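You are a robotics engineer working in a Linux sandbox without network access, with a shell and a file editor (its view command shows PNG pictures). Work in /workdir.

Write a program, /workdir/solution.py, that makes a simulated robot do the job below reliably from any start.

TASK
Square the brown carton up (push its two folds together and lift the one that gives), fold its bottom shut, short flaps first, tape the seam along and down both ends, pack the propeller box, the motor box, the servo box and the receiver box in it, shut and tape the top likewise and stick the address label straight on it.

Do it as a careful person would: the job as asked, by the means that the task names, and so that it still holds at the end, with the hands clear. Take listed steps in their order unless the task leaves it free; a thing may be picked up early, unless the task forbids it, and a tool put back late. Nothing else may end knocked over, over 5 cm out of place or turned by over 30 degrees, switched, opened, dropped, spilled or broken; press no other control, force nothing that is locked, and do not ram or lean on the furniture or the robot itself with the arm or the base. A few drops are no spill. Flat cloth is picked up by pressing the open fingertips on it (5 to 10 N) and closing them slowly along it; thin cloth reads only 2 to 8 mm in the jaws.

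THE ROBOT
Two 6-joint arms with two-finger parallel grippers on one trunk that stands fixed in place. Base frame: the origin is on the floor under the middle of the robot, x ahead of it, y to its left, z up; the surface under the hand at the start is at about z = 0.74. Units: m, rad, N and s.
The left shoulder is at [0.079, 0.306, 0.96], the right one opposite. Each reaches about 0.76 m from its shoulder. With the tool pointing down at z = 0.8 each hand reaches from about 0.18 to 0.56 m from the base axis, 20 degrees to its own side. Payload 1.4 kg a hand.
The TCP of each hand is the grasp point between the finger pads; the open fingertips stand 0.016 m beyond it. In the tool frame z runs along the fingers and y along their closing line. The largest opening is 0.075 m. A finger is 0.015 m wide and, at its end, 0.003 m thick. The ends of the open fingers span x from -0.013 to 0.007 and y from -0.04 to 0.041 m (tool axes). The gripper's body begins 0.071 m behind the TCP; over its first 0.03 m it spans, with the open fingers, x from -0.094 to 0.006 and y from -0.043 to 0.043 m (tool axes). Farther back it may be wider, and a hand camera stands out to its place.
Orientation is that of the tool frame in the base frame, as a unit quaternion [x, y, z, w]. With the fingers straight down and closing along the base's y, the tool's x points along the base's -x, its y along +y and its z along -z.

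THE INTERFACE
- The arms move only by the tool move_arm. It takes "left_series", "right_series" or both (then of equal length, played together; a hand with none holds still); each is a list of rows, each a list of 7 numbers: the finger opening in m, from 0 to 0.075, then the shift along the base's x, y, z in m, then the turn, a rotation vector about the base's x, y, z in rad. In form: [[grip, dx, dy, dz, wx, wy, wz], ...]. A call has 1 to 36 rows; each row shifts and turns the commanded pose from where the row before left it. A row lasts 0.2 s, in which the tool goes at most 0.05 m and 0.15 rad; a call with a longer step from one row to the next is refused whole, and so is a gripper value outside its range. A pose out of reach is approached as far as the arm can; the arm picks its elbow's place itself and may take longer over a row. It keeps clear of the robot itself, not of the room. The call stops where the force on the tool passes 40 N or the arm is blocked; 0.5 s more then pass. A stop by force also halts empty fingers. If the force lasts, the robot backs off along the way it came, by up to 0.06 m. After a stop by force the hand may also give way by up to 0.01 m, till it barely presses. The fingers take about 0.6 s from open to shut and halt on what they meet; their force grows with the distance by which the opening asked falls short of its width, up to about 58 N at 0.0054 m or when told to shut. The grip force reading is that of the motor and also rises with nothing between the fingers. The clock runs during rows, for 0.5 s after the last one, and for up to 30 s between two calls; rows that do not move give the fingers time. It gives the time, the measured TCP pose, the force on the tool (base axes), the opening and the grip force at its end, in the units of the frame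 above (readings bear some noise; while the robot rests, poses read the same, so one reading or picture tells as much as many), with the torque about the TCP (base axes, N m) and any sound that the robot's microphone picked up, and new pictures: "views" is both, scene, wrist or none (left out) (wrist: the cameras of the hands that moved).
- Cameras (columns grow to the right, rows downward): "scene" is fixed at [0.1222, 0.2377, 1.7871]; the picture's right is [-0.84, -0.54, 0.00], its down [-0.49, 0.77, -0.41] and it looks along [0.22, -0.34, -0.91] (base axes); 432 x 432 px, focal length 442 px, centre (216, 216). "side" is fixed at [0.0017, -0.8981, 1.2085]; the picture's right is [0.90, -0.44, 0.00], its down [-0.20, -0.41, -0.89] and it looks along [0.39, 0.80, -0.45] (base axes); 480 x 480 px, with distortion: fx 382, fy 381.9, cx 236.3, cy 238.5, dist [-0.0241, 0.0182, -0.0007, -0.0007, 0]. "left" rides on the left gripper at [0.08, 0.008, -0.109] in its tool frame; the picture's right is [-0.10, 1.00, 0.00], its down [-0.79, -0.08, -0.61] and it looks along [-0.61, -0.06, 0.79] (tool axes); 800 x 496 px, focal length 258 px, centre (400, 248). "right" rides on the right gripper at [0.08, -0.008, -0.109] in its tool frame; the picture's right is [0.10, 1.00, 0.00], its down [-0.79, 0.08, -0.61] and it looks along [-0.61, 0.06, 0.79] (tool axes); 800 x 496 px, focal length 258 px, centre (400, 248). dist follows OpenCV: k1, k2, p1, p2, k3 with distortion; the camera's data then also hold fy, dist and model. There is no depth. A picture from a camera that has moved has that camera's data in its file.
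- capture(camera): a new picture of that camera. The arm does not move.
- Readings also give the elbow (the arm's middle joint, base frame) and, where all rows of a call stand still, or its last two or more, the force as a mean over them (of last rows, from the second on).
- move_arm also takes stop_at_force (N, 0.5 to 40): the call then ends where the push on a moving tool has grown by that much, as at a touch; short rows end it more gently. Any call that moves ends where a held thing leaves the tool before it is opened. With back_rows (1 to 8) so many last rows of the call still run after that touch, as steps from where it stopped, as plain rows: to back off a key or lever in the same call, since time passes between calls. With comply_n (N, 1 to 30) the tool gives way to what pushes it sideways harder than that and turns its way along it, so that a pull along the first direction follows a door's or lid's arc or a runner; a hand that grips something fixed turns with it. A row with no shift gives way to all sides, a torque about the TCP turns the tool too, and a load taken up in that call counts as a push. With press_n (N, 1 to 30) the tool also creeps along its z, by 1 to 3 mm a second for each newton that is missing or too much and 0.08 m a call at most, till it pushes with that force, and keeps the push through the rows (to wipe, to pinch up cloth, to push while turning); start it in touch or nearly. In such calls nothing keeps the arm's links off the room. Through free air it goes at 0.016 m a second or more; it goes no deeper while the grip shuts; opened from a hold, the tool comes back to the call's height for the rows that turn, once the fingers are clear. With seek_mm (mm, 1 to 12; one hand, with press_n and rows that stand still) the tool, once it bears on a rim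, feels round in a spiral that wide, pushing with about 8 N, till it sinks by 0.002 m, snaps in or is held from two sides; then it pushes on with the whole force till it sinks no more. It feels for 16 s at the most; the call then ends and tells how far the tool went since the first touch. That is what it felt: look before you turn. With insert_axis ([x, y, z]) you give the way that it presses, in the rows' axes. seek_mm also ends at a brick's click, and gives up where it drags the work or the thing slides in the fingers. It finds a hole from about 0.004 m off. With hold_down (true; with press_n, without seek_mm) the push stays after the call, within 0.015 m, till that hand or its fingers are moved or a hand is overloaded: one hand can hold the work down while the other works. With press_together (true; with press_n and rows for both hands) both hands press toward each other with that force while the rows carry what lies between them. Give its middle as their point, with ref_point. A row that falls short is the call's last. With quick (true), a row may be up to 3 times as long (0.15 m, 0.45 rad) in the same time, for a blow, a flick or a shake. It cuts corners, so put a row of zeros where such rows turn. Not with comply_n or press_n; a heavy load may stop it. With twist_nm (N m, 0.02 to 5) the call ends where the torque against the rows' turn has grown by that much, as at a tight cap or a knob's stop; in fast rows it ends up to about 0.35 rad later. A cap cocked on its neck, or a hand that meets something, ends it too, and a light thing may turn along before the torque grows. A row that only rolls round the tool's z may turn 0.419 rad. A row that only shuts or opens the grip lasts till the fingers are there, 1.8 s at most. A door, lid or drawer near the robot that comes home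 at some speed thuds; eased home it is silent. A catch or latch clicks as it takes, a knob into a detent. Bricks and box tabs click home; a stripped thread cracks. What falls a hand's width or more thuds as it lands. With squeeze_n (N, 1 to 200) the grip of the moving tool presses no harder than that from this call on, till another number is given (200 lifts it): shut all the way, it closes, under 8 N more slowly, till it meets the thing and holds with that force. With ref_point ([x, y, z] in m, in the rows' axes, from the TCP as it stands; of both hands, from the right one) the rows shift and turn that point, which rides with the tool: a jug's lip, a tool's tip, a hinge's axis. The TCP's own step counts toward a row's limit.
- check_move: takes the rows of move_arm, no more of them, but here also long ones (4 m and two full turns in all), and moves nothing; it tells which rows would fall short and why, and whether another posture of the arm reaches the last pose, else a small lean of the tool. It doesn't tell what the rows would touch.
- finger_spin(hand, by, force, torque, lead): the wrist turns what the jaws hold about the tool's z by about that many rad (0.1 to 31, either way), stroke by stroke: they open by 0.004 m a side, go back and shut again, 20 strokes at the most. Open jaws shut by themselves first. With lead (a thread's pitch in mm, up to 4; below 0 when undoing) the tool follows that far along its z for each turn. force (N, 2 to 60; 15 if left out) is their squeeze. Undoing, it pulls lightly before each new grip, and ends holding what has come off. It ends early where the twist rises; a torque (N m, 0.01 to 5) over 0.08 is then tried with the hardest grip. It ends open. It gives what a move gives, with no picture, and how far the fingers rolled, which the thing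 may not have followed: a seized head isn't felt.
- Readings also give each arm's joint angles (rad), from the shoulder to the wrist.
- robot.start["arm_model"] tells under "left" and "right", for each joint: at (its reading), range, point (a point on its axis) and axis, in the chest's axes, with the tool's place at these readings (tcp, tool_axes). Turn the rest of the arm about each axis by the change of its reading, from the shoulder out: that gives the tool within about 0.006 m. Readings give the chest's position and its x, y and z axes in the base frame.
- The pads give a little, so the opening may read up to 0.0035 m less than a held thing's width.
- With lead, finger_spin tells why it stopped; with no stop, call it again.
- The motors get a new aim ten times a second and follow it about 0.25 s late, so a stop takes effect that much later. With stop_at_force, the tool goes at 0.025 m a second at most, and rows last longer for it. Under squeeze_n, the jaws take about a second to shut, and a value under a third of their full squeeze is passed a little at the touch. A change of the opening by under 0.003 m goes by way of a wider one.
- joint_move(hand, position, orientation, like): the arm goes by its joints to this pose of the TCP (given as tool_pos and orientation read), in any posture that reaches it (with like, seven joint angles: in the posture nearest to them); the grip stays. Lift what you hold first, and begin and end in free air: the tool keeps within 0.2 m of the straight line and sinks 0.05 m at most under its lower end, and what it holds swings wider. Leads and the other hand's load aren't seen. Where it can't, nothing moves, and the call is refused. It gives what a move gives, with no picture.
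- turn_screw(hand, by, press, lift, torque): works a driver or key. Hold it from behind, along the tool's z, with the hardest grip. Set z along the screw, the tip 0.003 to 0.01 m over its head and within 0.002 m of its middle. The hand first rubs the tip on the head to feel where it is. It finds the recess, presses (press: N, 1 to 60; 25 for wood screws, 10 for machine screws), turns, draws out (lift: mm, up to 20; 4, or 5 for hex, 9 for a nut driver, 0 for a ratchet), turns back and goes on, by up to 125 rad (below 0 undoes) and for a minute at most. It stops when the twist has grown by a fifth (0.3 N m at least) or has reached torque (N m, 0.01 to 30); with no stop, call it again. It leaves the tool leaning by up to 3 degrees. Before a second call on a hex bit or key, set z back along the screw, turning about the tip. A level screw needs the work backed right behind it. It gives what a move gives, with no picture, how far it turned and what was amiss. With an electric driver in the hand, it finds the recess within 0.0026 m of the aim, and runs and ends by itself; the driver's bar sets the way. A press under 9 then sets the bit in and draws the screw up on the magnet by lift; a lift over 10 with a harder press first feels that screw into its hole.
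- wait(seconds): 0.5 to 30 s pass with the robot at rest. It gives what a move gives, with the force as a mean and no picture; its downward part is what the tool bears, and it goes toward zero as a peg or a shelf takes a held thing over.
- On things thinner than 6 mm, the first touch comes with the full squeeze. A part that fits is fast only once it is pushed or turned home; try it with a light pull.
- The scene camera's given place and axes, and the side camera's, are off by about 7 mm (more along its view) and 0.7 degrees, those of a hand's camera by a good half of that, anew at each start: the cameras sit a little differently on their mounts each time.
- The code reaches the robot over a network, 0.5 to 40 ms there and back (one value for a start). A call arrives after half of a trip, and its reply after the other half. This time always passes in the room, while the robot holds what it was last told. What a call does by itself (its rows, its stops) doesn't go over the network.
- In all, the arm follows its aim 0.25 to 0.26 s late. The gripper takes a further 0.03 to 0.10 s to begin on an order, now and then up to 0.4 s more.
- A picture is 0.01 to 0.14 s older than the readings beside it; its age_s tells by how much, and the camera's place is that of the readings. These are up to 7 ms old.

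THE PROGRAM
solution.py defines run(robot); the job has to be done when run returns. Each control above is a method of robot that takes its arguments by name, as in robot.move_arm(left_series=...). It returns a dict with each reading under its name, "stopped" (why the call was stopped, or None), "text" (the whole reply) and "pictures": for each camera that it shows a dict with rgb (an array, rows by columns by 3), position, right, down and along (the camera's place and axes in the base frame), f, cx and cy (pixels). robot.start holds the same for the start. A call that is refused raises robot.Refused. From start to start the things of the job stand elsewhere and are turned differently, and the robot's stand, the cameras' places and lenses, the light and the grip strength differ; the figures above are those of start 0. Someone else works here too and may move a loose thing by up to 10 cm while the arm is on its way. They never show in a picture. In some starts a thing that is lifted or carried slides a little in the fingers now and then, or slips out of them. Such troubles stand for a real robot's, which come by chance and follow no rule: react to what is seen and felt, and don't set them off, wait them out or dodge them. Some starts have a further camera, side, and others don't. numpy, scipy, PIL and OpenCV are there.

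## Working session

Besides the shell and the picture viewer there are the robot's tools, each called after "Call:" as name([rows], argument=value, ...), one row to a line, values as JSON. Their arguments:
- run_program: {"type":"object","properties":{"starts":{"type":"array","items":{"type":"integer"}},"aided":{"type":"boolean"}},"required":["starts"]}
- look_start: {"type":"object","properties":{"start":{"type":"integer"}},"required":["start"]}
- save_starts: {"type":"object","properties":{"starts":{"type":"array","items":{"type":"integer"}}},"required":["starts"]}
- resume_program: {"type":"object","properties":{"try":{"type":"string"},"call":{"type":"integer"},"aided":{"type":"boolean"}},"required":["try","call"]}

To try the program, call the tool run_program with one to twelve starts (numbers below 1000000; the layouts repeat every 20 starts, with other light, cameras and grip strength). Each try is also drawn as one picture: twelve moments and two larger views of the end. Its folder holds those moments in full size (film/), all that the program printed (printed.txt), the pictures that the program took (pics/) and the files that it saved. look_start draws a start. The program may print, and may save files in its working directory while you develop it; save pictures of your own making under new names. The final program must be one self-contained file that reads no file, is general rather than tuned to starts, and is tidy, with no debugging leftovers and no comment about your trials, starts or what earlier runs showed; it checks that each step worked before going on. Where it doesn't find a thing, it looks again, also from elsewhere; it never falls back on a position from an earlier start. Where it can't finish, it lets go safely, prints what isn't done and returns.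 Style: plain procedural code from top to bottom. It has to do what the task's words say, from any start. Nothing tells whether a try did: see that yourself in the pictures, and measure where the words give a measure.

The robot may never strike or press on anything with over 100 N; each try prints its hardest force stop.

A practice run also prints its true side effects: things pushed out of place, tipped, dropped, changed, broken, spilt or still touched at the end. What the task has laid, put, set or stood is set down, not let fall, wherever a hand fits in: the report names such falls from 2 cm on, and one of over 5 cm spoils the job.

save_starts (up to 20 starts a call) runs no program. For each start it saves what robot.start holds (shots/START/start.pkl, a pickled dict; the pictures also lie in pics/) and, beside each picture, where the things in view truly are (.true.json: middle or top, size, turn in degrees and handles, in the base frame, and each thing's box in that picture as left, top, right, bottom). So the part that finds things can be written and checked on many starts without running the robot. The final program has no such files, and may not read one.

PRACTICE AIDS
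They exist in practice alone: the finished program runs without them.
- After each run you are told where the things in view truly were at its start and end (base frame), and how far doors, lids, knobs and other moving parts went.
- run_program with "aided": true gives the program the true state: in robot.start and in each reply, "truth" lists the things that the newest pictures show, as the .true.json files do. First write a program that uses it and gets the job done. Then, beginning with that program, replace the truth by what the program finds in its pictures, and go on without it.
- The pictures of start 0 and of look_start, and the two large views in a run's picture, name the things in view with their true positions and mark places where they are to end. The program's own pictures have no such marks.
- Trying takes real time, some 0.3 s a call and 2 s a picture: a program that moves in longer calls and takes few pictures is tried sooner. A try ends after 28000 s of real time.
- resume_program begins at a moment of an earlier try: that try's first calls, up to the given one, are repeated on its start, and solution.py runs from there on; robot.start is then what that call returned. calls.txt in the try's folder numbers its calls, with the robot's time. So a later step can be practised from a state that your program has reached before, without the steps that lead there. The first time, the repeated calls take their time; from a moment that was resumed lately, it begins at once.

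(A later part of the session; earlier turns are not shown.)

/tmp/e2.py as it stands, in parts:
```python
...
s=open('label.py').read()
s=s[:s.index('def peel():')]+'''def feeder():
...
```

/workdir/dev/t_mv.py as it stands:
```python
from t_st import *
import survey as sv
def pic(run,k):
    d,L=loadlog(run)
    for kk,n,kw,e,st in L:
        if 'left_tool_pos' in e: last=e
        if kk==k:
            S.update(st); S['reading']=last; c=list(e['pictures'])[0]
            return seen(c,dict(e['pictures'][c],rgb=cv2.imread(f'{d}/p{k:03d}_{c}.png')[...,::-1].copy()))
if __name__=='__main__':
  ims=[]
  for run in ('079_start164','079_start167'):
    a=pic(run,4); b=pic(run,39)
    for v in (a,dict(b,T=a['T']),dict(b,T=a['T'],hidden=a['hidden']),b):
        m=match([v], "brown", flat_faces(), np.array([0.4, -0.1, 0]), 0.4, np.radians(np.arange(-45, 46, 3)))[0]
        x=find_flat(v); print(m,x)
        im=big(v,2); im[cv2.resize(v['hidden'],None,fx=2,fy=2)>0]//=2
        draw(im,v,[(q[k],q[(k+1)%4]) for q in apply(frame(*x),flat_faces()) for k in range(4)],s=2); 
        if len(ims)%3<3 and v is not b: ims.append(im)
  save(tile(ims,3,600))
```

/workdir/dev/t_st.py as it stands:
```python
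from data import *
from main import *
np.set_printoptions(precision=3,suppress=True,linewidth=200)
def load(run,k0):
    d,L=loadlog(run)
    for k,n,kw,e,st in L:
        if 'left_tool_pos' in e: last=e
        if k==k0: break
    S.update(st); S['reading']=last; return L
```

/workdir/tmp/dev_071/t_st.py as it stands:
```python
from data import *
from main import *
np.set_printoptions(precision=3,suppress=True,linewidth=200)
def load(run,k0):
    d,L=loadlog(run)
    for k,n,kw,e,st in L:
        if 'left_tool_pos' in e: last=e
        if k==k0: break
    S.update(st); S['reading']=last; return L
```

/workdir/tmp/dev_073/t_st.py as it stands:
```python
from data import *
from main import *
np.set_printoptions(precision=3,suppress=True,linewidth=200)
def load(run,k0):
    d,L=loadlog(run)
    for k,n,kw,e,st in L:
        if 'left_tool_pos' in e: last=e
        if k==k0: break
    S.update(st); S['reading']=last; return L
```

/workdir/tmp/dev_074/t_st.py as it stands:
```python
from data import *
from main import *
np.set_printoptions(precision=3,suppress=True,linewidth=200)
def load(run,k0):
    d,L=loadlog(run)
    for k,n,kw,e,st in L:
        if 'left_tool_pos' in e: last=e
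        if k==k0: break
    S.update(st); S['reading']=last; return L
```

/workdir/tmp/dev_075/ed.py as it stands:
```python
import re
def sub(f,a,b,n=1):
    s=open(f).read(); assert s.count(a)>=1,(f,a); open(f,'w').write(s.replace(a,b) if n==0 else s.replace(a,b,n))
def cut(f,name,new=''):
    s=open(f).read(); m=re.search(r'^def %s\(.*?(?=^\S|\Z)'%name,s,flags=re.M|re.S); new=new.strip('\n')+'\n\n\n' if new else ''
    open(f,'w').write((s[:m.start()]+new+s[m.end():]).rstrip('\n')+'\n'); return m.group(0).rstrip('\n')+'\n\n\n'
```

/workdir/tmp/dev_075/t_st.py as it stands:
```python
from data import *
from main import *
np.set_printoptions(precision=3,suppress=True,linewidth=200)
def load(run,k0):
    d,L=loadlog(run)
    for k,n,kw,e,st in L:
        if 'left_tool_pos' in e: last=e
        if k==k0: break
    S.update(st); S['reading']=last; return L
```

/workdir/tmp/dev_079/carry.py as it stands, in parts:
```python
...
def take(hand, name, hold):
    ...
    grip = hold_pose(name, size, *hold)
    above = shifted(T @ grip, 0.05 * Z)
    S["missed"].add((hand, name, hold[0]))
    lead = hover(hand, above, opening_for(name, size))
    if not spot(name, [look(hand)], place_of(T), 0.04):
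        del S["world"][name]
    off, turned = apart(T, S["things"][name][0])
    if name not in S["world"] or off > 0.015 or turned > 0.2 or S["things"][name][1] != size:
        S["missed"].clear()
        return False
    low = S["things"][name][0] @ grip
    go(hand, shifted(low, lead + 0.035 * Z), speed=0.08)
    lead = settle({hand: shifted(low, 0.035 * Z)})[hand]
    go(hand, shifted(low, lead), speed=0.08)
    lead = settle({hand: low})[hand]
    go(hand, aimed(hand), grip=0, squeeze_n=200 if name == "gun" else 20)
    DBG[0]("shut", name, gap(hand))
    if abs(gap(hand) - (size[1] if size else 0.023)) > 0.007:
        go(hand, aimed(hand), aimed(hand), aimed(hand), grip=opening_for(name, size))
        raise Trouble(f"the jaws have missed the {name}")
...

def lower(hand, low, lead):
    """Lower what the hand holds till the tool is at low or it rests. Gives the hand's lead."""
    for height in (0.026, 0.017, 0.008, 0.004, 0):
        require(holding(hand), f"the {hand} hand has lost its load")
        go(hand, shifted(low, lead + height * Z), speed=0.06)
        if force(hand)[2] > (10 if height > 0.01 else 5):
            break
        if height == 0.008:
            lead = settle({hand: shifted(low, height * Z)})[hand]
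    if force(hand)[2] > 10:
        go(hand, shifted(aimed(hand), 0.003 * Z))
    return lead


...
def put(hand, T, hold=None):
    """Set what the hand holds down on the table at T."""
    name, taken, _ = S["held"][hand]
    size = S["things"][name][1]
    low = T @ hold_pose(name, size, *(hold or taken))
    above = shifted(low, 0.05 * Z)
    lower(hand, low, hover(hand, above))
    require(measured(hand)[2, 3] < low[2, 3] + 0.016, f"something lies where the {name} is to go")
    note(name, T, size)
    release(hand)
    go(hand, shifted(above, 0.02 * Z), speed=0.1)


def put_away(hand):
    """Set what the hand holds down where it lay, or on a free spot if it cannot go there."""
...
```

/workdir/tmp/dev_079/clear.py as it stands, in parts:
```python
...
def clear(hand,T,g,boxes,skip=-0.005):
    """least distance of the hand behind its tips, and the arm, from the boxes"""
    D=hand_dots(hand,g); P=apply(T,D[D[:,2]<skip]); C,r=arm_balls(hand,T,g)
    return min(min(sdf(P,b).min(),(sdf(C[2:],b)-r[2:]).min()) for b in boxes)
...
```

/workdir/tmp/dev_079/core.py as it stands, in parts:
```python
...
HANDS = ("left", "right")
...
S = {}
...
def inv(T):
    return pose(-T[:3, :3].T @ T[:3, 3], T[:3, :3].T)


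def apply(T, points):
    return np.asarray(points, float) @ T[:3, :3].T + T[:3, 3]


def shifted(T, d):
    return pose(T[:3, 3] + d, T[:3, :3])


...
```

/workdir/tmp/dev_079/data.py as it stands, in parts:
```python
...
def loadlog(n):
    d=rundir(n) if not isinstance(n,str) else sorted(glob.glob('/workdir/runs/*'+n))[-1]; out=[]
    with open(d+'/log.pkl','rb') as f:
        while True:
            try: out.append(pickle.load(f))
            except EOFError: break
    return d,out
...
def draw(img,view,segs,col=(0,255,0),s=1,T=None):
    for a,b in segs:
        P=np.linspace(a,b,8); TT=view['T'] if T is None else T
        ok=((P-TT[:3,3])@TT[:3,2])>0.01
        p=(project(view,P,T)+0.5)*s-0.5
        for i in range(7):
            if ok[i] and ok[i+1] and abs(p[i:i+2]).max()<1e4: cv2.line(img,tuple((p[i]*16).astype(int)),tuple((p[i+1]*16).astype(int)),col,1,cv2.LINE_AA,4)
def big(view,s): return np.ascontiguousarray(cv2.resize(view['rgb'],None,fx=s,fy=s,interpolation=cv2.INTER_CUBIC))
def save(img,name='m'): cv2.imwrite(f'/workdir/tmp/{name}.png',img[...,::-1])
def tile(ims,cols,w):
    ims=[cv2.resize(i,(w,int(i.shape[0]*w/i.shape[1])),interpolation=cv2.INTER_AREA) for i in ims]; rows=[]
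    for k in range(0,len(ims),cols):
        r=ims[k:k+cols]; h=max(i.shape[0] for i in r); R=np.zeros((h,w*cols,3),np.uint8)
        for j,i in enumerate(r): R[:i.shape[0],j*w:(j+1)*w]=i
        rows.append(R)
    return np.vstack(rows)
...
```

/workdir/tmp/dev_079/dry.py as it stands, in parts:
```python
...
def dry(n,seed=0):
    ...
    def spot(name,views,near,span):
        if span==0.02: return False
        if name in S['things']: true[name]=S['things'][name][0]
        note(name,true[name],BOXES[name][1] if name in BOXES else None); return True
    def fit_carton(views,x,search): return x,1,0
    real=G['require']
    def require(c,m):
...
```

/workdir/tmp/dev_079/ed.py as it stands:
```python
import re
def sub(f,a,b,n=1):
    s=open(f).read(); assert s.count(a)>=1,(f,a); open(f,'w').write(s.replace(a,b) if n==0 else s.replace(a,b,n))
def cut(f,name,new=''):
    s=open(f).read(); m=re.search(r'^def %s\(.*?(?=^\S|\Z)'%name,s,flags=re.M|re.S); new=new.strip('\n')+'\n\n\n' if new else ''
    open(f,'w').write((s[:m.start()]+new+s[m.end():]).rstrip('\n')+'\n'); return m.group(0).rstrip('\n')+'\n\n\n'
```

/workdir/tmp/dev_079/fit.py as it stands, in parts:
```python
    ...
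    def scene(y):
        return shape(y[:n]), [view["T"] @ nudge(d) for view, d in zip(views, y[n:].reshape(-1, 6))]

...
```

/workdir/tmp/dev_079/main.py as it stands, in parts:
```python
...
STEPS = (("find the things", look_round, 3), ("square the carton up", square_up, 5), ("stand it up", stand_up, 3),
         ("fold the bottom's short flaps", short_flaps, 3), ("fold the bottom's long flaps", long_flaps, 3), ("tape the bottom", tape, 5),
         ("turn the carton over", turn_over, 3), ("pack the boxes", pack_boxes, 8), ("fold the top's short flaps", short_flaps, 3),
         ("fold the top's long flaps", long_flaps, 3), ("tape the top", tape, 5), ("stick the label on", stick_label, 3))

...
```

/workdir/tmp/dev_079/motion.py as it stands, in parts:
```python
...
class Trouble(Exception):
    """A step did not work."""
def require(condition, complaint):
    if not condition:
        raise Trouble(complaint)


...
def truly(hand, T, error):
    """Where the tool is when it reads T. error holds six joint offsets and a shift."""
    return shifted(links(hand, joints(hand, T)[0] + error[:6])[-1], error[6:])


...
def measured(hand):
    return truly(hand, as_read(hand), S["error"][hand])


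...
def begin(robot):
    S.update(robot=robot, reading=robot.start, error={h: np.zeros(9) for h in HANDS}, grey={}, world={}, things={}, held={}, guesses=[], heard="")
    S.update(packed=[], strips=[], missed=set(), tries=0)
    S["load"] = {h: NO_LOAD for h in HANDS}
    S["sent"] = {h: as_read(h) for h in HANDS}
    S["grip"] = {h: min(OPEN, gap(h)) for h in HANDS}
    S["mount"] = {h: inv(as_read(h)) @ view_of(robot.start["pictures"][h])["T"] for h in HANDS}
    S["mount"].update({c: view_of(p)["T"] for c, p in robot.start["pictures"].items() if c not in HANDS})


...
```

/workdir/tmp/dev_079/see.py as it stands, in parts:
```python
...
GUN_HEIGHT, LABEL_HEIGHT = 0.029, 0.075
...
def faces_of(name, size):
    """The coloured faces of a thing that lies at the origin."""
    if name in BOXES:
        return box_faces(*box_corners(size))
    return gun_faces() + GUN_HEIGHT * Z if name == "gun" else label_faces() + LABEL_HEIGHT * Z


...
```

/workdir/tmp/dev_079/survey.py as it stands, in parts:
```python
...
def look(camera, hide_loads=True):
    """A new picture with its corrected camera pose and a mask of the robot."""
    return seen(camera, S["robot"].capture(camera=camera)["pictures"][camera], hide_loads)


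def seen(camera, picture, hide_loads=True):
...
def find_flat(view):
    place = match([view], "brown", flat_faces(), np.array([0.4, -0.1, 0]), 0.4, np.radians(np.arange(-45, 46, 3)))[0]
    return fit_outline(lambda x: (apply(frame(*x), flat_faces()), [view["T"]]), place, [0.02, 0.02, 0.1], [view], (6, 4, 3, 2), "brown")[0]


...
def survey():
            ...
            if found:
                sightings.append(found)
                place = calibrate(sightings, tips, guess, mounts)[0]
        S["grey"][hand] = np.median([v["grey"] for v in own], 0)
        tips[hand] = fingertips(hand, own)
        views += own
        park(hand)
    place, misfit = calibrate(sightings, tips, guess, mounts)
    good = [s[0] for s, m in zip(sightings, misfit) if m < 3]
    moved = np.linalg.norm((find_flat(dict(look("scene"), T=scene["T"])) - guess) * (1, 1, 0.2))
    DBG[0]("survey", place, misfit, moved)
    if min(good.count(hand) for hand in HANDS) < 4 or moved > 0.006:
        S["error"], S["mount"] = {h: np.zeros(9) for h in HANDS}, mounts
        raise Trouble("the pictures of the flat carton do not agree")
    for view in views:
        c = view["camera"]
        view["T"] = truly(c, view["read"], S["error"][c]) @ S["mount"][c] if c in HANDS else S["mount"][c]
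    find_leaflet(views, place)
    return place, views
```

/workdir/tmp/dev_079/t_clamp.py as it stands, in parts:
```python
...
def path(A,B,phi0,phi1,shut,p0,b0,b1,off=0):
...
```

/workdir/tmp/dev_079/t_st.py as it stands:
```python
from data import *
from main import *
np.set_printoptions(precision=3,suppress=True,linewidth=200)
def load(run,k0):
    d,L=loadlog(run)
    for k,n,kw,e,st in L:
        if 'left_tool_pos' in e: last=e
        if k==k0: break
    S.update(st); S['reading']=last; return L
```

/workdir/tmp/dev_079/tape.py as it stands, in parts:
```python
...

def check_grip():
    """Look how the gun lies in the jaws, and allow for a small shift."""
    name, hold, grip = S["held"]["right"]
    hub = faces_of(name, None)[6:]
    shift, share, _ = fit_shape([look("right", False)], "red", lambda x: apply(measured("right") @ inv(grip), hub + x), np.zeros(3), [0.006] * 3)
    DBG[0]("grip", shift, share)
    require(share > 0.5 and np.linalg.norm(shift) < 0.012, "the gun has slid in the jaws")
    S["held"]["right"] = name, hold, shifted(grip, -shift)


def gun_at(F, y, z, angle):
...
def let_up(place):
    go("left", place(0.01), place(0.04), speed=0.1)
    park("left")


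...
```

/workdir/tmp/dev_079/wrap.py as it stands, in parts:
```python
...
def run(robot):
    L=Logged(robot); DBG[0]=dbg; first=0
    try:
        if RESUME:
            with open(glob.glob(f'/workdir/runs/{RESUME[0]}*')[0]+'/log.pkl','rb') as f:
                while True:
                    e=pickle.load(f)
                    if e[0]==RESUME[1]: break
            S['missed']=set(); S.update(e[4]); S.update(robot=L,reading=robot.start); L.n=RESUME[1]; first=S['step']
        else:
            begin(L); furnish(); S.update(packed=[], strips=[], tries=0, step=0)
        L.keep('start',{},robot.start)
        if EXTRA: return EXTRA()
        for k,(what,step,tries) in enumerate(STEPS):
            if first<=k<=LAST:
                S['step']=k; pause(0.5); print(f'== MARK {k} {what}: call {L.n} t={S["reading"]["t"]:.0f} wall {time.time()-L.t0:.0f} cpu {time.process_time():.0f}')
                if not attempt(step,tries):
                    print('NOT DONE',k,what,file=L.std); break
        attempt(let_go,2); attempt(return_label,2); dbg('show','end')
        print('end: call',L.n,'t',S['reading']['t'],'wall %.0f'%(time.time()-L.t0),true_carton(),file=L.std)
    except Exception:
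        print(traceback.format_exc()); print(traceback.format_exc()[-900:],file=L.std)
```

View /workdir/tmp/m.png

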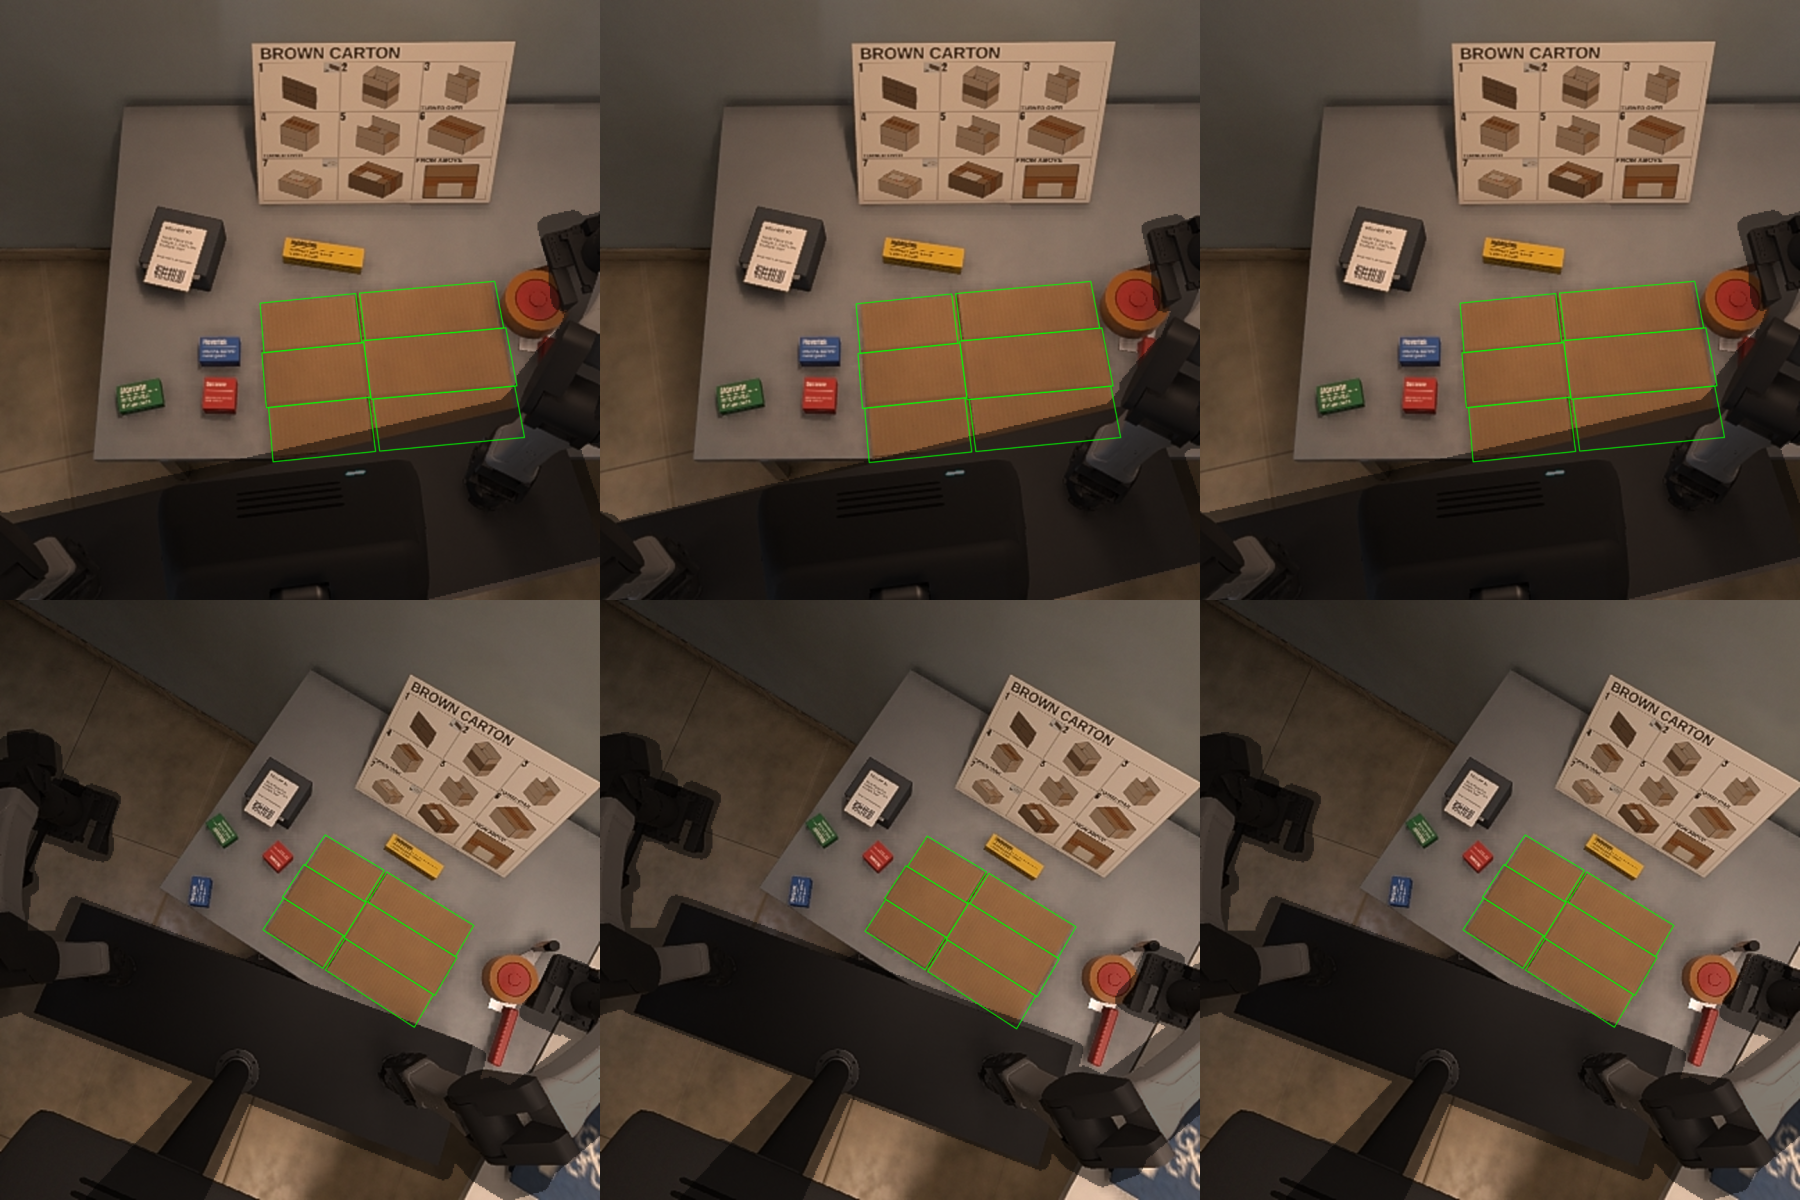

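```bash
cd /workdir/dev; python3 - <<'E'
from ed import *
sub('survey.py','''    good = [s[0] for s, m in zip(sightings, misfit) if m < 3]
    moved = np.linalg.norm((find_flat(dict(look("scene"), T=scene["T"])) - guess) * (1, 1, 0.2))
''','''    for view in views:
        c = view["camera"]
        view["T"] = truly(c, view["read"], S["error"][c]) @ S["mount"][c] if c in HANDS else S["mount"][c]
    good = [s[0] for s, m in zip(sightings, misfit) if m < 3]
    moved = np.linalg.norm((find_flat(dict(look("scene"), hidden=scene["hidden"])) - find_flat(scene)) * (1, 1, 0.2))
''')
sub('survey.py','''do not agree")
    for view in views:
        c = view["camera"]
        view["T"] = truly(c, view["read"], S["error"][c]) @ S["mount"][c] if c in HANDS else S["mount"][c]
''','''do not agree")
''')
E
tail -22 survey.py; ./G 079_start176 262 380 | grep -v "settle\|withdraw\|park\|rest<\|guess" | cut -c1-180; ls ../runs/079_start161/p68*.png ../runs/079_start176/p27*.png | xargs -n1 basename | tr '\n' ' '
```

```text
            travel(hand, T)
            own.append(look(hand))
            found = sight(own[-1], place)
            if found:
                sightings.append(found)
                place = calibrate(sightings, tips, guess, mounts)[0]
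        S["grey"][hand] = np.median([v["grey"] for v in own], 0)
        tips[hand] = fingertips(hand, own)
        views += own
        park(hand)
    place, misfit = calibrate(sightings, tips, guess, mounts)
    for view in views:
        c = view["camera"]
        view["T"] = truly(c, view["read"], S["error"][c]) @ S["mount"][c] if c in HANDS else S["mount"][c]
    good = [s[0] for s, m in zip(sightings, misfit) if m < 3]
    moved = np.linalg.norm((find_flat(dict(look("scene"), hidden=scene["hidden"])) - find_flat(scene)) * (1, 1, 0.2))
    DBG[0]("survey", place, misfit, moved)
    if min(good.count(hand) for hand in HANDS) < 4 or moved > 0.006:
        S["error"], S["mount"] = {h: np.zeros(9) for h in HANDS}, mounts
        raise Trouble("the pictures of the flat carton do not agree")
    find_leaflet(views, place)
    return place, views
  > spot gun [ 0.305 -0.622  0.003] 0.74 0.78 [0.002 0.002 0.005] | err [5. 0.] 0 z 0.029 age 0
#263 t=482 take<fetch R e=-2,1,2 a=1 F=-0,0,0 g=74.8 
#264 t=483 take<fetch R e=-2,1,2 a=1 F=0,0,1 g=74.8 
#265 t=484 take<fetch R e=-2,-1,1 a=0 F=-2,3,1 g=21.6 
  > shut gun 0.0216
#266 t=486 take<fetch R e=-3,-2,-4 a=1 F=1,0,-2 g=29.2 
#267 t=494 travel<tape_on R e=-0,-4,-10 a=4 F=-0,0,-3 g=21.5 
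#268 t=495 travel<tape_on R e=1,-4,-8 a=3 F=-1,1,-3 g=21.5 
  > bare 0
#270 t=500 travel<hover L e=-6,-1,0 a=1 F=-0,-1,2 g=59.8 
#273 t=504 press_down<tape_on L e=18,-32,27 a=10 F=-0,-0,18 g=59.3 
  > grip [-0.002 -0.    -0.   ] 0.1607
Trouble: the gun has slid in the jaws
  > TROUBLE the gun has slid in the jaws @ require<check_grip<tape_on<tape_seam<tape<attempt
  > show trouble mid 0.370 -0.158 0.136 yaw -56 tilt 90 BB=90 FB=90 LB=90 LW=88 RB=90
#286 t=528 travel<see_carton L e=-1,4,-1 a=2 F=-2,1,-2 g=74.5 
#287 t=534 travel<see_carton R e=1,-11,-7 a=5 F=2,-1,-2 g=21.5 
  > carton 0.375 -0.161 yaw 34.4 sh -1 up [55 54 86 99] lo [1 1 0 0]  share 0.82 | TRUE mid 0.372 -0.162 0.136 yaw -56 tilt 90 BB=53 FB=53 LB=90 LW=88 RB=89
#293 t=554 travel<hover R e=-6,4,-2 a=2 F=-0,3,-1 g=21.5 
#297 t=557 lower<put R e=-2,2,4 a=1 F=-2,1,9 g=21.5 
#298 t=558 lower<put R e=-2,2,10 a=1 F=-8,0,24 g=21.5 
#299 t=559 lower<put R e=-1,1,8 a=1 F=-6,2,17 g=21.5 
Trouble: something lies where the gun is to go
  > TROUBLE something lies where the gun is to go @ require<put<put_away<let_go<attempt
  > show trouble yaw -56 tilt 90 
#312 t=582 travel<see_carton L e=-2,4,-2 a=2 F=-2,2,-2 g=74.5 
#313 t=587 travel<see_carton R e=-1,-11,-9 a=5 F=2,-1,-3 g=21.4 
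  > carton 0.425 -0.101 yaw 31.3 sh -2 up [54 52 84 97] lo [1 1 2 0]  share 0.73 | TRUE mid 0.424 -0.104 0.136 yaw -59 tilt 90 BB=53 FB=53 LB=90 LW=88 RB=89
  > moved propeller box 0.3581
  > spot propeller box [ 0.206 -0.522  2.622] 0.54 0.60 [0.003 0.002 0.008] | err [ 7. -3.] 0 z 0.017 age 0
  > spot propeller box [ 0.204 -0.52   2.626] 0.55 0.62 [0.002 0.002 0.007] | err [ 5. -1.] 0 z 0.017 age 0
#319 t=609 travel<hover R e=2,8,16 a=11 F=1,-1,-1 g=0.0  STOP row 32 (right hand): the held thing left the tool
Trouble: stopped in row 32 (right hand): the held thing left the tool; the commanded pose is now the measured one
  > TROUBLE stopped in row 32 (right hand): the held thing left the tool; the commanded pose is now the measured one @ play<travel<hover<put<put_away<let_go
  > show trouble yaw -59 tilt 90 LW=88
#332 t=627 travel<see_carton L e=-3,4,-2 a=2 F=-2,0,-2 g=74.5 
#333 t=630 travel<see_carton R e=-3,-4,-2 a=2 F=-0,-1,-0 g=15.0 
  > carton 0.426 -0.099 yaw 31.2 sh 1 up [55 54 72 93] lo [-2  2  0  0]  share 0.70 | TRUE mid 0.424 -0.103 0.136 yaw -59 tilt 90 BB=53 FB=53 LB=90 LW=88 RB=89
#339 t=639 travel<find R e=-5,4,1 a=3 F=-1,2,-2 g=15.0 
  > spot gun [ 0.349 -0.586  0.458] 0.85 0.86 [0.001 0.001 0.006] | err [8. 1.] 1 z 0.029 age 0
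  > room gun 0.1768
  > room propeller box 0.018
  > room motor box 0.0366
  > room servo box 0.0577
  > room receiver box 0.1324
#343 t=645 travel<hover L e=-1,4,-4 a=1 F=0,-1,2 g=74.5 
#347 t=650 travel<hover R e=-0,-4,-4 a=2 F=-3,1,0 g=0.0 
  > bare 0
#350 t=652 clamp_and_carry<to_work_spot L e=-3,2,-2 a=1 F=-4,4,1 g=74.6 R e=3,-4,-4 a=1 F=4,-4,-2 g=0.0 
#351 t=654 carry<clamp_and_carry L e=-19,21,-36 a=10 F=-5,10,-1 g=74.6 R e=22,-17,-17 a=10 F=2,-8,-0 g=0.0 
  > carry (-1, 0) [[-0.002  0.003 -0.003] [ 0.001 -0.003  0.001]] 0.0069
#352 t=655 carry<clamp_and_carry L e=-15,16,-29 a=8 F=-7,11,-2 g=74.6 R e=24,-20,-25 a=11 F=10,-11,-3 g=0.0 
  > carry (0, 0.02) [[-0.006  0.007 -0.009] [-0.001  0.     0.008]] 0.0083
#353 t=656 carry<clamp_and_carry L e=-17,18,-32 a=9 F=-5,10,-1 g=74.6 R e=26,-19,-25 a=11 F=10,-12,-2 g=0.0 
  > carry (np.float64(0.3333333333333333), 0.025) [[-0.003  0.008 -0.002] [-0.002  0.     0.002]] 0.0072
#354 t=658 carry<clamp_and_carry L e=-19,21,-35 a=10 F=-8,13,-1 g=74.6 R e=24,-19,-24 a=11 F=10,-11,-1 g=0.0 
  > carry (np.float64(0.6666666666666666), 0.025) [[-0.002  0.006  0.001] [ 0.001 -0.    -0.001]] 0.0067
#355 t=659 carry<clamp_and_carry L e=-19,23,-35 a=10 F=-9,14,-2 g=74.6 R e=24,-17,-23 a=11 F=9,-11,-2 g=0.0 
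  > carry (np.float64(1.0), 0.025) [[-0.002  0.005  0.   ] [ 0.    -0.002 -0.002]] 0.0069
#356 t=660 carry<clamp_and_carry L e=-20,26,-39 a=12 F=-6,10,1 g=74.6 R e=19,-17,-19 a=10 F=6,-9,0 g=0.0 
  > carry (1, 0.016) [[-0.     0.001  0.004] [ 0.007 -0.002 -0.005]] 0.0065
#357 t=660 carry<clamp_and_carry L e=-20,27,-40 a=12 F=-6,11,1 g=74.6 R e=15,-17,-15 a=9 F=5,-11,3 g=0.0 
  > carry (1, 0.007) [[-0.    -0.001  0.003] [ 0.009 -0.003 -0.005]] 0.007
#358 t=662 carry<clamp_and_carry L e=-2,0,-1 a=1 F=-0,1,2 g=74.5 R e=-2,-1,-0 a=1 F=-4,1,0 g=0.0 
  > carry (1, 0.005) [[ 0.    -0.002  0.005] [-0.001 -0.001  0.002]] -0.001
#359 t=664 clamp_and_carry<to_work_spot L e=2,-3,2 a=1 F=1,-2,-1 g=74.5 R e=3,-0,-1 a=0 F=-3,2,0 g=0.0 
#360 t=667 travel<see_carton L e=11,-3,5 a=3 F=-2,1,-1 g=74.5 
#361 t=672 travel<see_carton R e=-1,2,2 a=1 F=2,-1,1 g=0.0 
  > carton 0.370 -0.152 yaw 31.5 sh 2 up [54 54 85 95] lo [0 2 1 0]  share 0.80 | TRUE mid 0.368 -0.155 0.136 yaw -59 tilt 90 BB=53 FB=53 LB=90 LW=91 RB=89
  > room gun 0.1768
  > room propeller box 0.018
  > room motor box 0.0366
  > room servo box 0.0577
  > room receiver box 0.1324
#367 t=684 travel<hover R e=-2,-0,1 a=2 F=-1,0,1 g=75.0 
  > spot gun [ 0.345 -0.585  0.443] 0.71 0.81 [0.002 0.002 0.005] | err [4. 2.] 0 z 0.029 age 0
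#370 t=687 take<fetch R e=-1,2,1 a=1 F=-1,0,1 g=75.0 
#372 t=688 take<fetch R e=-2,2,1 a=1 F=-0,-1,1 g=75.0 
#373 t=690 take<fetch R e=-2,0,0 a=1 F=-0,3,2 g=21.9 
  > shut gun 0.0219
#374 t=691 take<fetch R e=-3,-2,-8 a=2 F=0,-1,-6 g=21.9 
#375 t=694 travel<tape_on R e=-148,-223,-170 a=131 F=-1,1,2 g=0.0  STOP row 9 (right hand): the held thing left the tool
Trouble: stopped in row 9 (right hand): the held thing left the tool; the commanded pose is now the measured one
  > TROUBLE stopped in row 9 (right hand): the held thing left the tool; the commanded pose is now the measured one @ play<travel<tape_on<tape_seam<tape<attempt
  > show trouble yaw -59 tilt 90 FB=53 RB=89
p681_right.png p682_scene.png p683_side.png p274_right.png p275_scene.png p276_side.png 
```

```bash
cd /workdir/dev; cat > t_gr.py <<'E'
from t_st import *
import re,sys
def pic(run,k,hide=True,L=None):
    d,L=loadlog(run)
    for kk,n,kw,e,st in L:
        if 'left_tool_pos' in e: last=e
        if kk==k:
            S.update(st); S['reading']=last; c=list(e['pictures'])[0]
            v=seen(c,dict(e['pictures'][c],rgb=cv2.imread(f'{d}/p{k:03d}_{c}.png')[...,::-1].copy()),hide); v['truth']={t['name']:t for t in e.get('truth',[])}
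            return v
def grips(run):
    return [int(m[1]) for m in re.finditer(r'^#(\d+) pic right check_grip',open(f'/workdir/runs/{run}/log.txt').read(),re.M)]
if __name__=='__main__':
  ims=[]
  for run in ('079_start161','079_start176'):
    for k in grips(run)[:2]:
        v=pic(run,k,False); G=measured('right')@inv(S['held']['right'][2]); im=big(v,1)
        draw(im,v,[(q[j],q[(j+1)%4]) for q in apply(G,faces_of('gun',None)) for j in range(4)]); ims.append(im[::-1,::-1])
        print(run,k,v['truth'].get('red tape gun'),apply(G,GUN_HEIGHT*Z))
  save(tile(ims,2,800))
E
python3 t_gr.py
```

```text
079_start161 300 {'name': 'red tape gun', 'centre': [0.546, -0.363, 0.974], 'size': [0.307, 0.125, 0.058], 'yaw': 117.0, 'tilt': 93, 'foot_top_z': [0.809, 1.139], 'handles': [[0.56, -0.393, 1.063]]} [ 0.543 -0.364  0.975]
079_start161 681 {'name': 'red tape gun', 'centre': [0.536, -0.386, 0.897], 'size': [0.307, 0.125, 0.058], 'yaw': 100.0, 'tilt': 97, 'foot_top_z': [0.731, 1.064], 'handles': [[0.538, -0.42, 0.986]]} [ 0.508 -0.394  0.891]
079_start176 274 {'name': 'red tape gun', 'centre': [0.561, -0.376, 0.981], 'size': [0.307, 0.125, 0.058], 'yaw': 118.0, 'tilt': 94, 'foot_top_z': [0.816, 1.147], 'handles': [[0.574, -0.406, 1.071]]} [ 0.534 -0.391  0.974]
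079_start176 416 {'name': 'red tape gun', 'centre': [0.508, -0.401, 0.973], 'size': [0.307, 0.125, 0.058], 'yaw': 120.0, 'tilt': 90, 'foot_top_z': [0.809, 1.136], 'handles': [[0.526, -0.431, 1.062]]} [ 0.518 -0.394  0.971]
```

View /workdir/tmp/m.png

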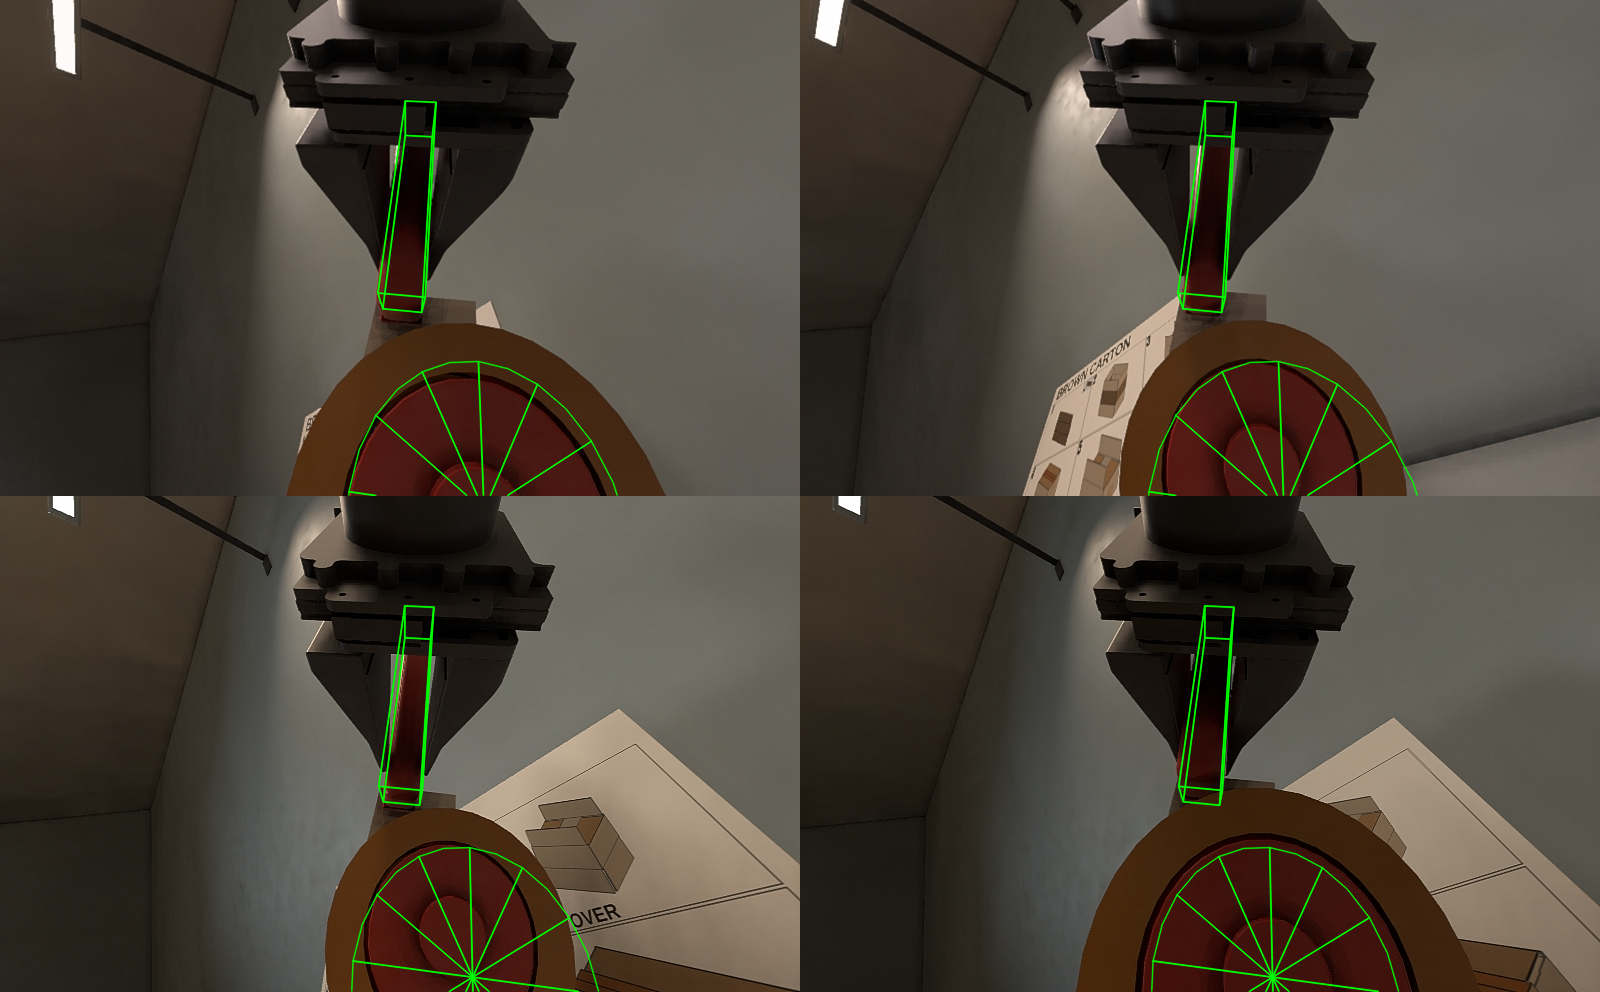

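```bash
cd /workdir/dev; python3 - <<'E'
from ed import *
sub('motion.py','missed=set(), tries=0','missed=set(), slid=set(), tries=0')
sub('wrap.py',"S['missed']=set(); ","S['missed']=set(); S['slid']=set(); ")
sub('carry.py','''    S["missed"].clear()
    del S["world"][name]
    if name == "gun":''','''    S["missed"].clear()
    S["slid"].discard(hand)
    del S["world"][name]
    if name == "gun":''')
sub('carry.py','''def lower(hand, low, lead):''','''def note_slide(hand):
    """Note that what the hand holds hangs lower in the jaws than it was taken."""
    S["slid"].add(hand)
    S["load"][hand] = S["load"][hand] + (0, 0, 0.02, 0)


def lower(hand, low, lead):''')
sub('carry.py','for height in (0.026, 0.017, 0.008, 0.004, 0):','for height in (0.042, 0.034) * (hand in S["slid"]) + (0.026, 0.017, 0.008, 0.004, 0):')
sub('carry.py','''    """Set what the hand holds down on the table at T."""''','''    """Set what the hand holds down on the table at T. If it rests too high, the table has to be looked at first."""''')
sub('carry.py','''    require(measured(hand)[2, 3] < low[2, 3] + 0.016, f"something lies where the {name} is to go")
''','''    if measured(hand)[2, 3] > low[2, 3] + 0.016 and hand not in S["slid"]:
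        note_slide(hand)
        raise Trouble(f"the {name} has slid in the jaws, or something lies where it is to go")
''')
sub('tape.py','''def check_grip():
    """Look how the gun lies in the jaws, and allow for a small shift."""''','''def grip_is_good():
    """Look how the gun lies in the jaws, and allow for a small shift."""''')
sub('tape.py','''    require(share > 0.5 and np.linalg.norm(shift) < 0.012, "the gun has slid in the jaws")
    S["held"]["right"] = name, hold, shifted(grip, -shift)
''','''    S["held"]["right"] = name, hold, shifted(grip, -shift)
    return share > 0.5 and np.linalg.norm(shift) < 0.012
''')
sub('tape.py','''    check_grip()
''','''    if not grip_is_good():
        note_slide("right")
        let_up(held)
        put_away("right")
        raise Trouble("the gun has slid in the jaws")
''')
sub('main.py','("tape the bottom", tape, 5)','("tape the bottom", tape, 8)')
sub('main.py','("tape the top", tape, 5)','("tape the top", tape, 8)')
E
grep -h "> grip" ../runs/07[4579]*/log.txt | awk '{print $NF}' | sort -n | head -8 | tr '\n' ' '; ./G 079_start176 299 313 | cut -c1-150; ls ../runs/069_start12/p2[7-9]*.png | xargs -n1 basename | tr '\n' ' '
```

```text
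0.1607 0.1964 0.9483 0.96 0.96 0.9608 0.9608 0.9615 #299 t=559 lower<put R e=-1,1,8 a=1 F=-6,2,17 g=21.5 
Trouble: something lies where the gun is to go
  > TROUBLE something lies where the gun is to go @ require<put<put_away<let_go<attempt
  > show trouble yaw -56 tilt 90 
#302 t=560 withdraw<back_off L e=-0,0,0 a=0 F=2,0,1 g=74.5 
#303 t=561 withdraw<back_off L e=-0,0,0 a=0 F=1,-0,0 g=74.5 
#304 t=562 withdraw<back_off L e=2,1,-1 a=1 F=-2,-2,-2 g=74.5 
#305 t=563 withdraw<back_off R e=0,-0,2 a=0 F=-1,1,6 g=21.5 
#306 t=565 withdraw<back_off R e=-6,-1,-6 a=2 F=1,0,-6 g=21.5 
#307 t=566 travel<park L e=-6,-3,1 a=2 F=1,1,0 g=74.5 
#308 t=574 travel<park R e=-8,7,-14 a=5 F=1,-1,-5 g=21.4 
#309 t=576 travel<park R e=4,0,1 a=2 F=-0,1,-4 g=21.4 
#310 t=577 rest<back_off L e=-1,-1,-0 a=1 F=-0,1,0 g=74.5 
#311 t=578 rest<back_off R e=3,1,0 a=1 F=-0,1,-3 g=21.4 
#312 t=582 travel<see_carton L e=-2,4,-2 a=2 F=-2,2,-2 g=74.5 
#313 t=587 travel<see_carton R e=-1,-11,-9 a=5 F=2,-1,-3 g=21.4 
p272_scene.png p273_side.png p282_left.png p283_right.png p286_scene.png p288_right.png p290_scene.png p292_right.png p294_scene.png p296_right.png p298_scene.png 
```

```bash
cd /workdir/dev; python3 mont.py 069_start12 3 560 $(ls ../runs/069_start12/p{27[2-9],28,29,30}*.png | xargs -n1 basename | sed 's/p0*\([0-9]\+\)_.*/\1/' | head -9)
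```

```text
(1680, 1680)
```

View /workdir/tmp/m.png

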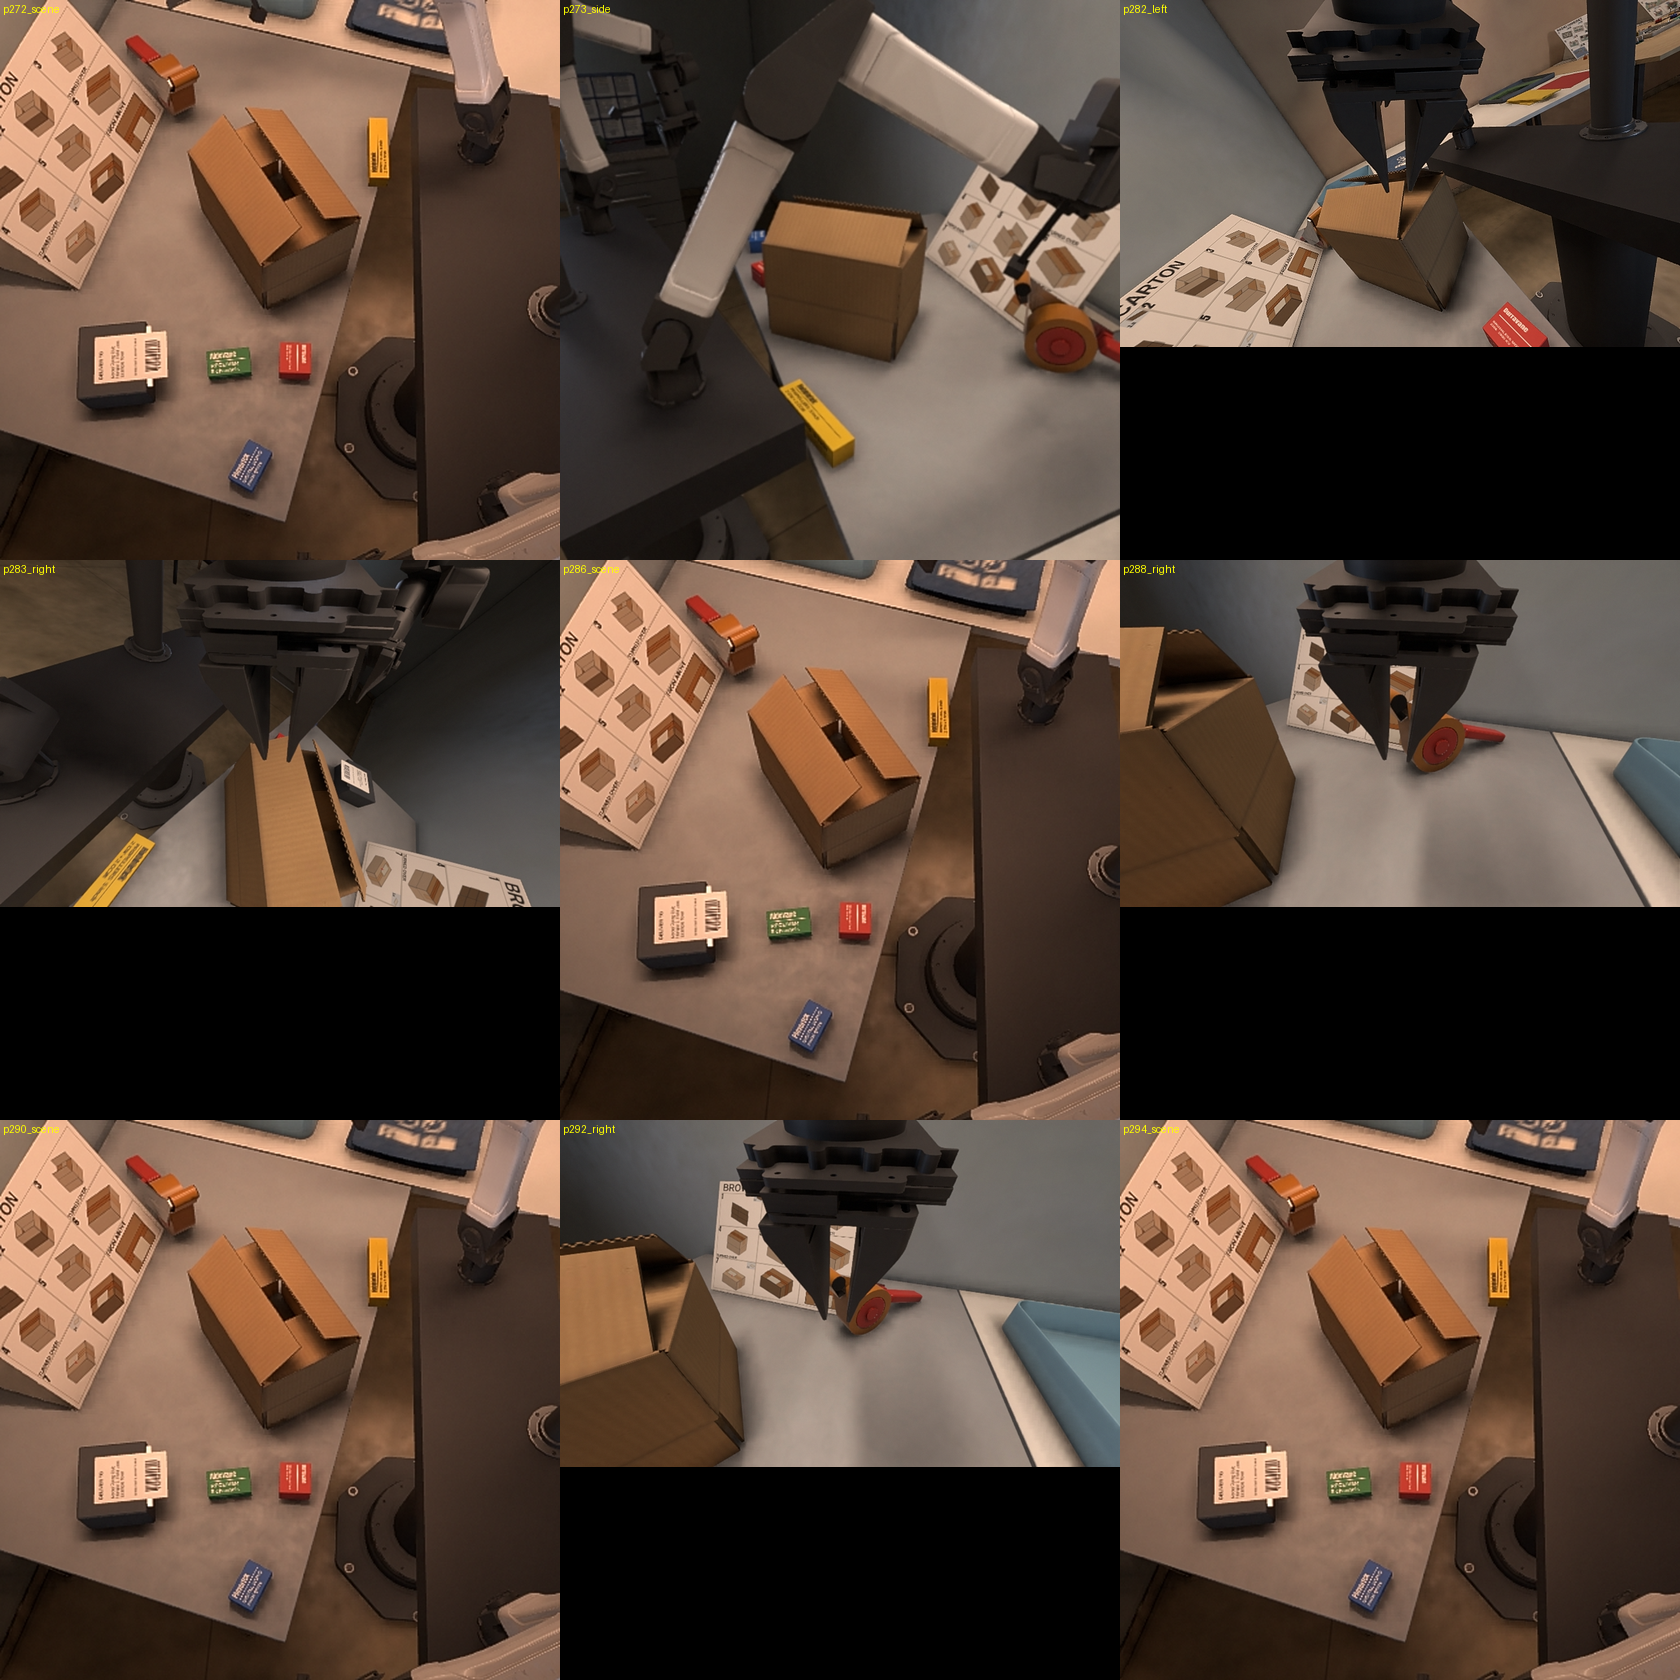

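```bash
cd /workdir/dev; python3 - <<'E'
from ed import *
sub('main.py','''            step()
            return True
        except (Trouble, S["robot"].Refused) as trouble:''','''            step()
            return True
        except (Trouble, S["robot"].Refused, ValueError, IndexError, cv2.error) as trouble:''')
E
grep -n "check_grip" *.py | grep -v "^t_"; sed -i 's/check_grip/grip_is_good/' dry.py t_gr.py; python3 build.py dev - 0; rm -rf ../tmp/dev_080; mkdir ../tmp/dev_080; cp *.py ../tmp/dev_080/; python3 - <<'E'
import sys; sys.path.insert(0,'/workdir/dev')
from t_mv import *
for run in ('079_start164','079_start167','079_start160','079_start176'):
    a=pic(run,4); b=pic(run,39); a['T']=b['T']
    print(np.linalg.norm((find_flat(dict(b,hidden=a['hidden']))-find_flat(a))*(1,1,.2)))
E
```

```text
dry.py:81:    G.update(table_edges=lambda v:S['edges0'],check_things=lambda v:0,check_grip=lambda:0,survey=survey,spot=spot,look=lambda *a:None,fit_carton=fit_carton,card_area=lambda *a:0,check_unmoved=lambda:0,require=require,taped=lambda:flaps().min()>85,in_carton=stowed,label_on_carton=lambda:label_place(),print=lambda *a:0)
2464 lines
5.8469081185983573e-05
0.00014068517457781213
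0.00010659585087810217
Traceback (most recent call last):
  File "<stdin>", line 4, in <module>
  File "/workdir/dev/t_mv.py", line 8, in pic
    S.update(st); S['reading']=last; c=list(e['pictures'])[0]
                                       ~~~~~~~~~~~~~~~~~~~^^^
IndexError: list index out of range
```

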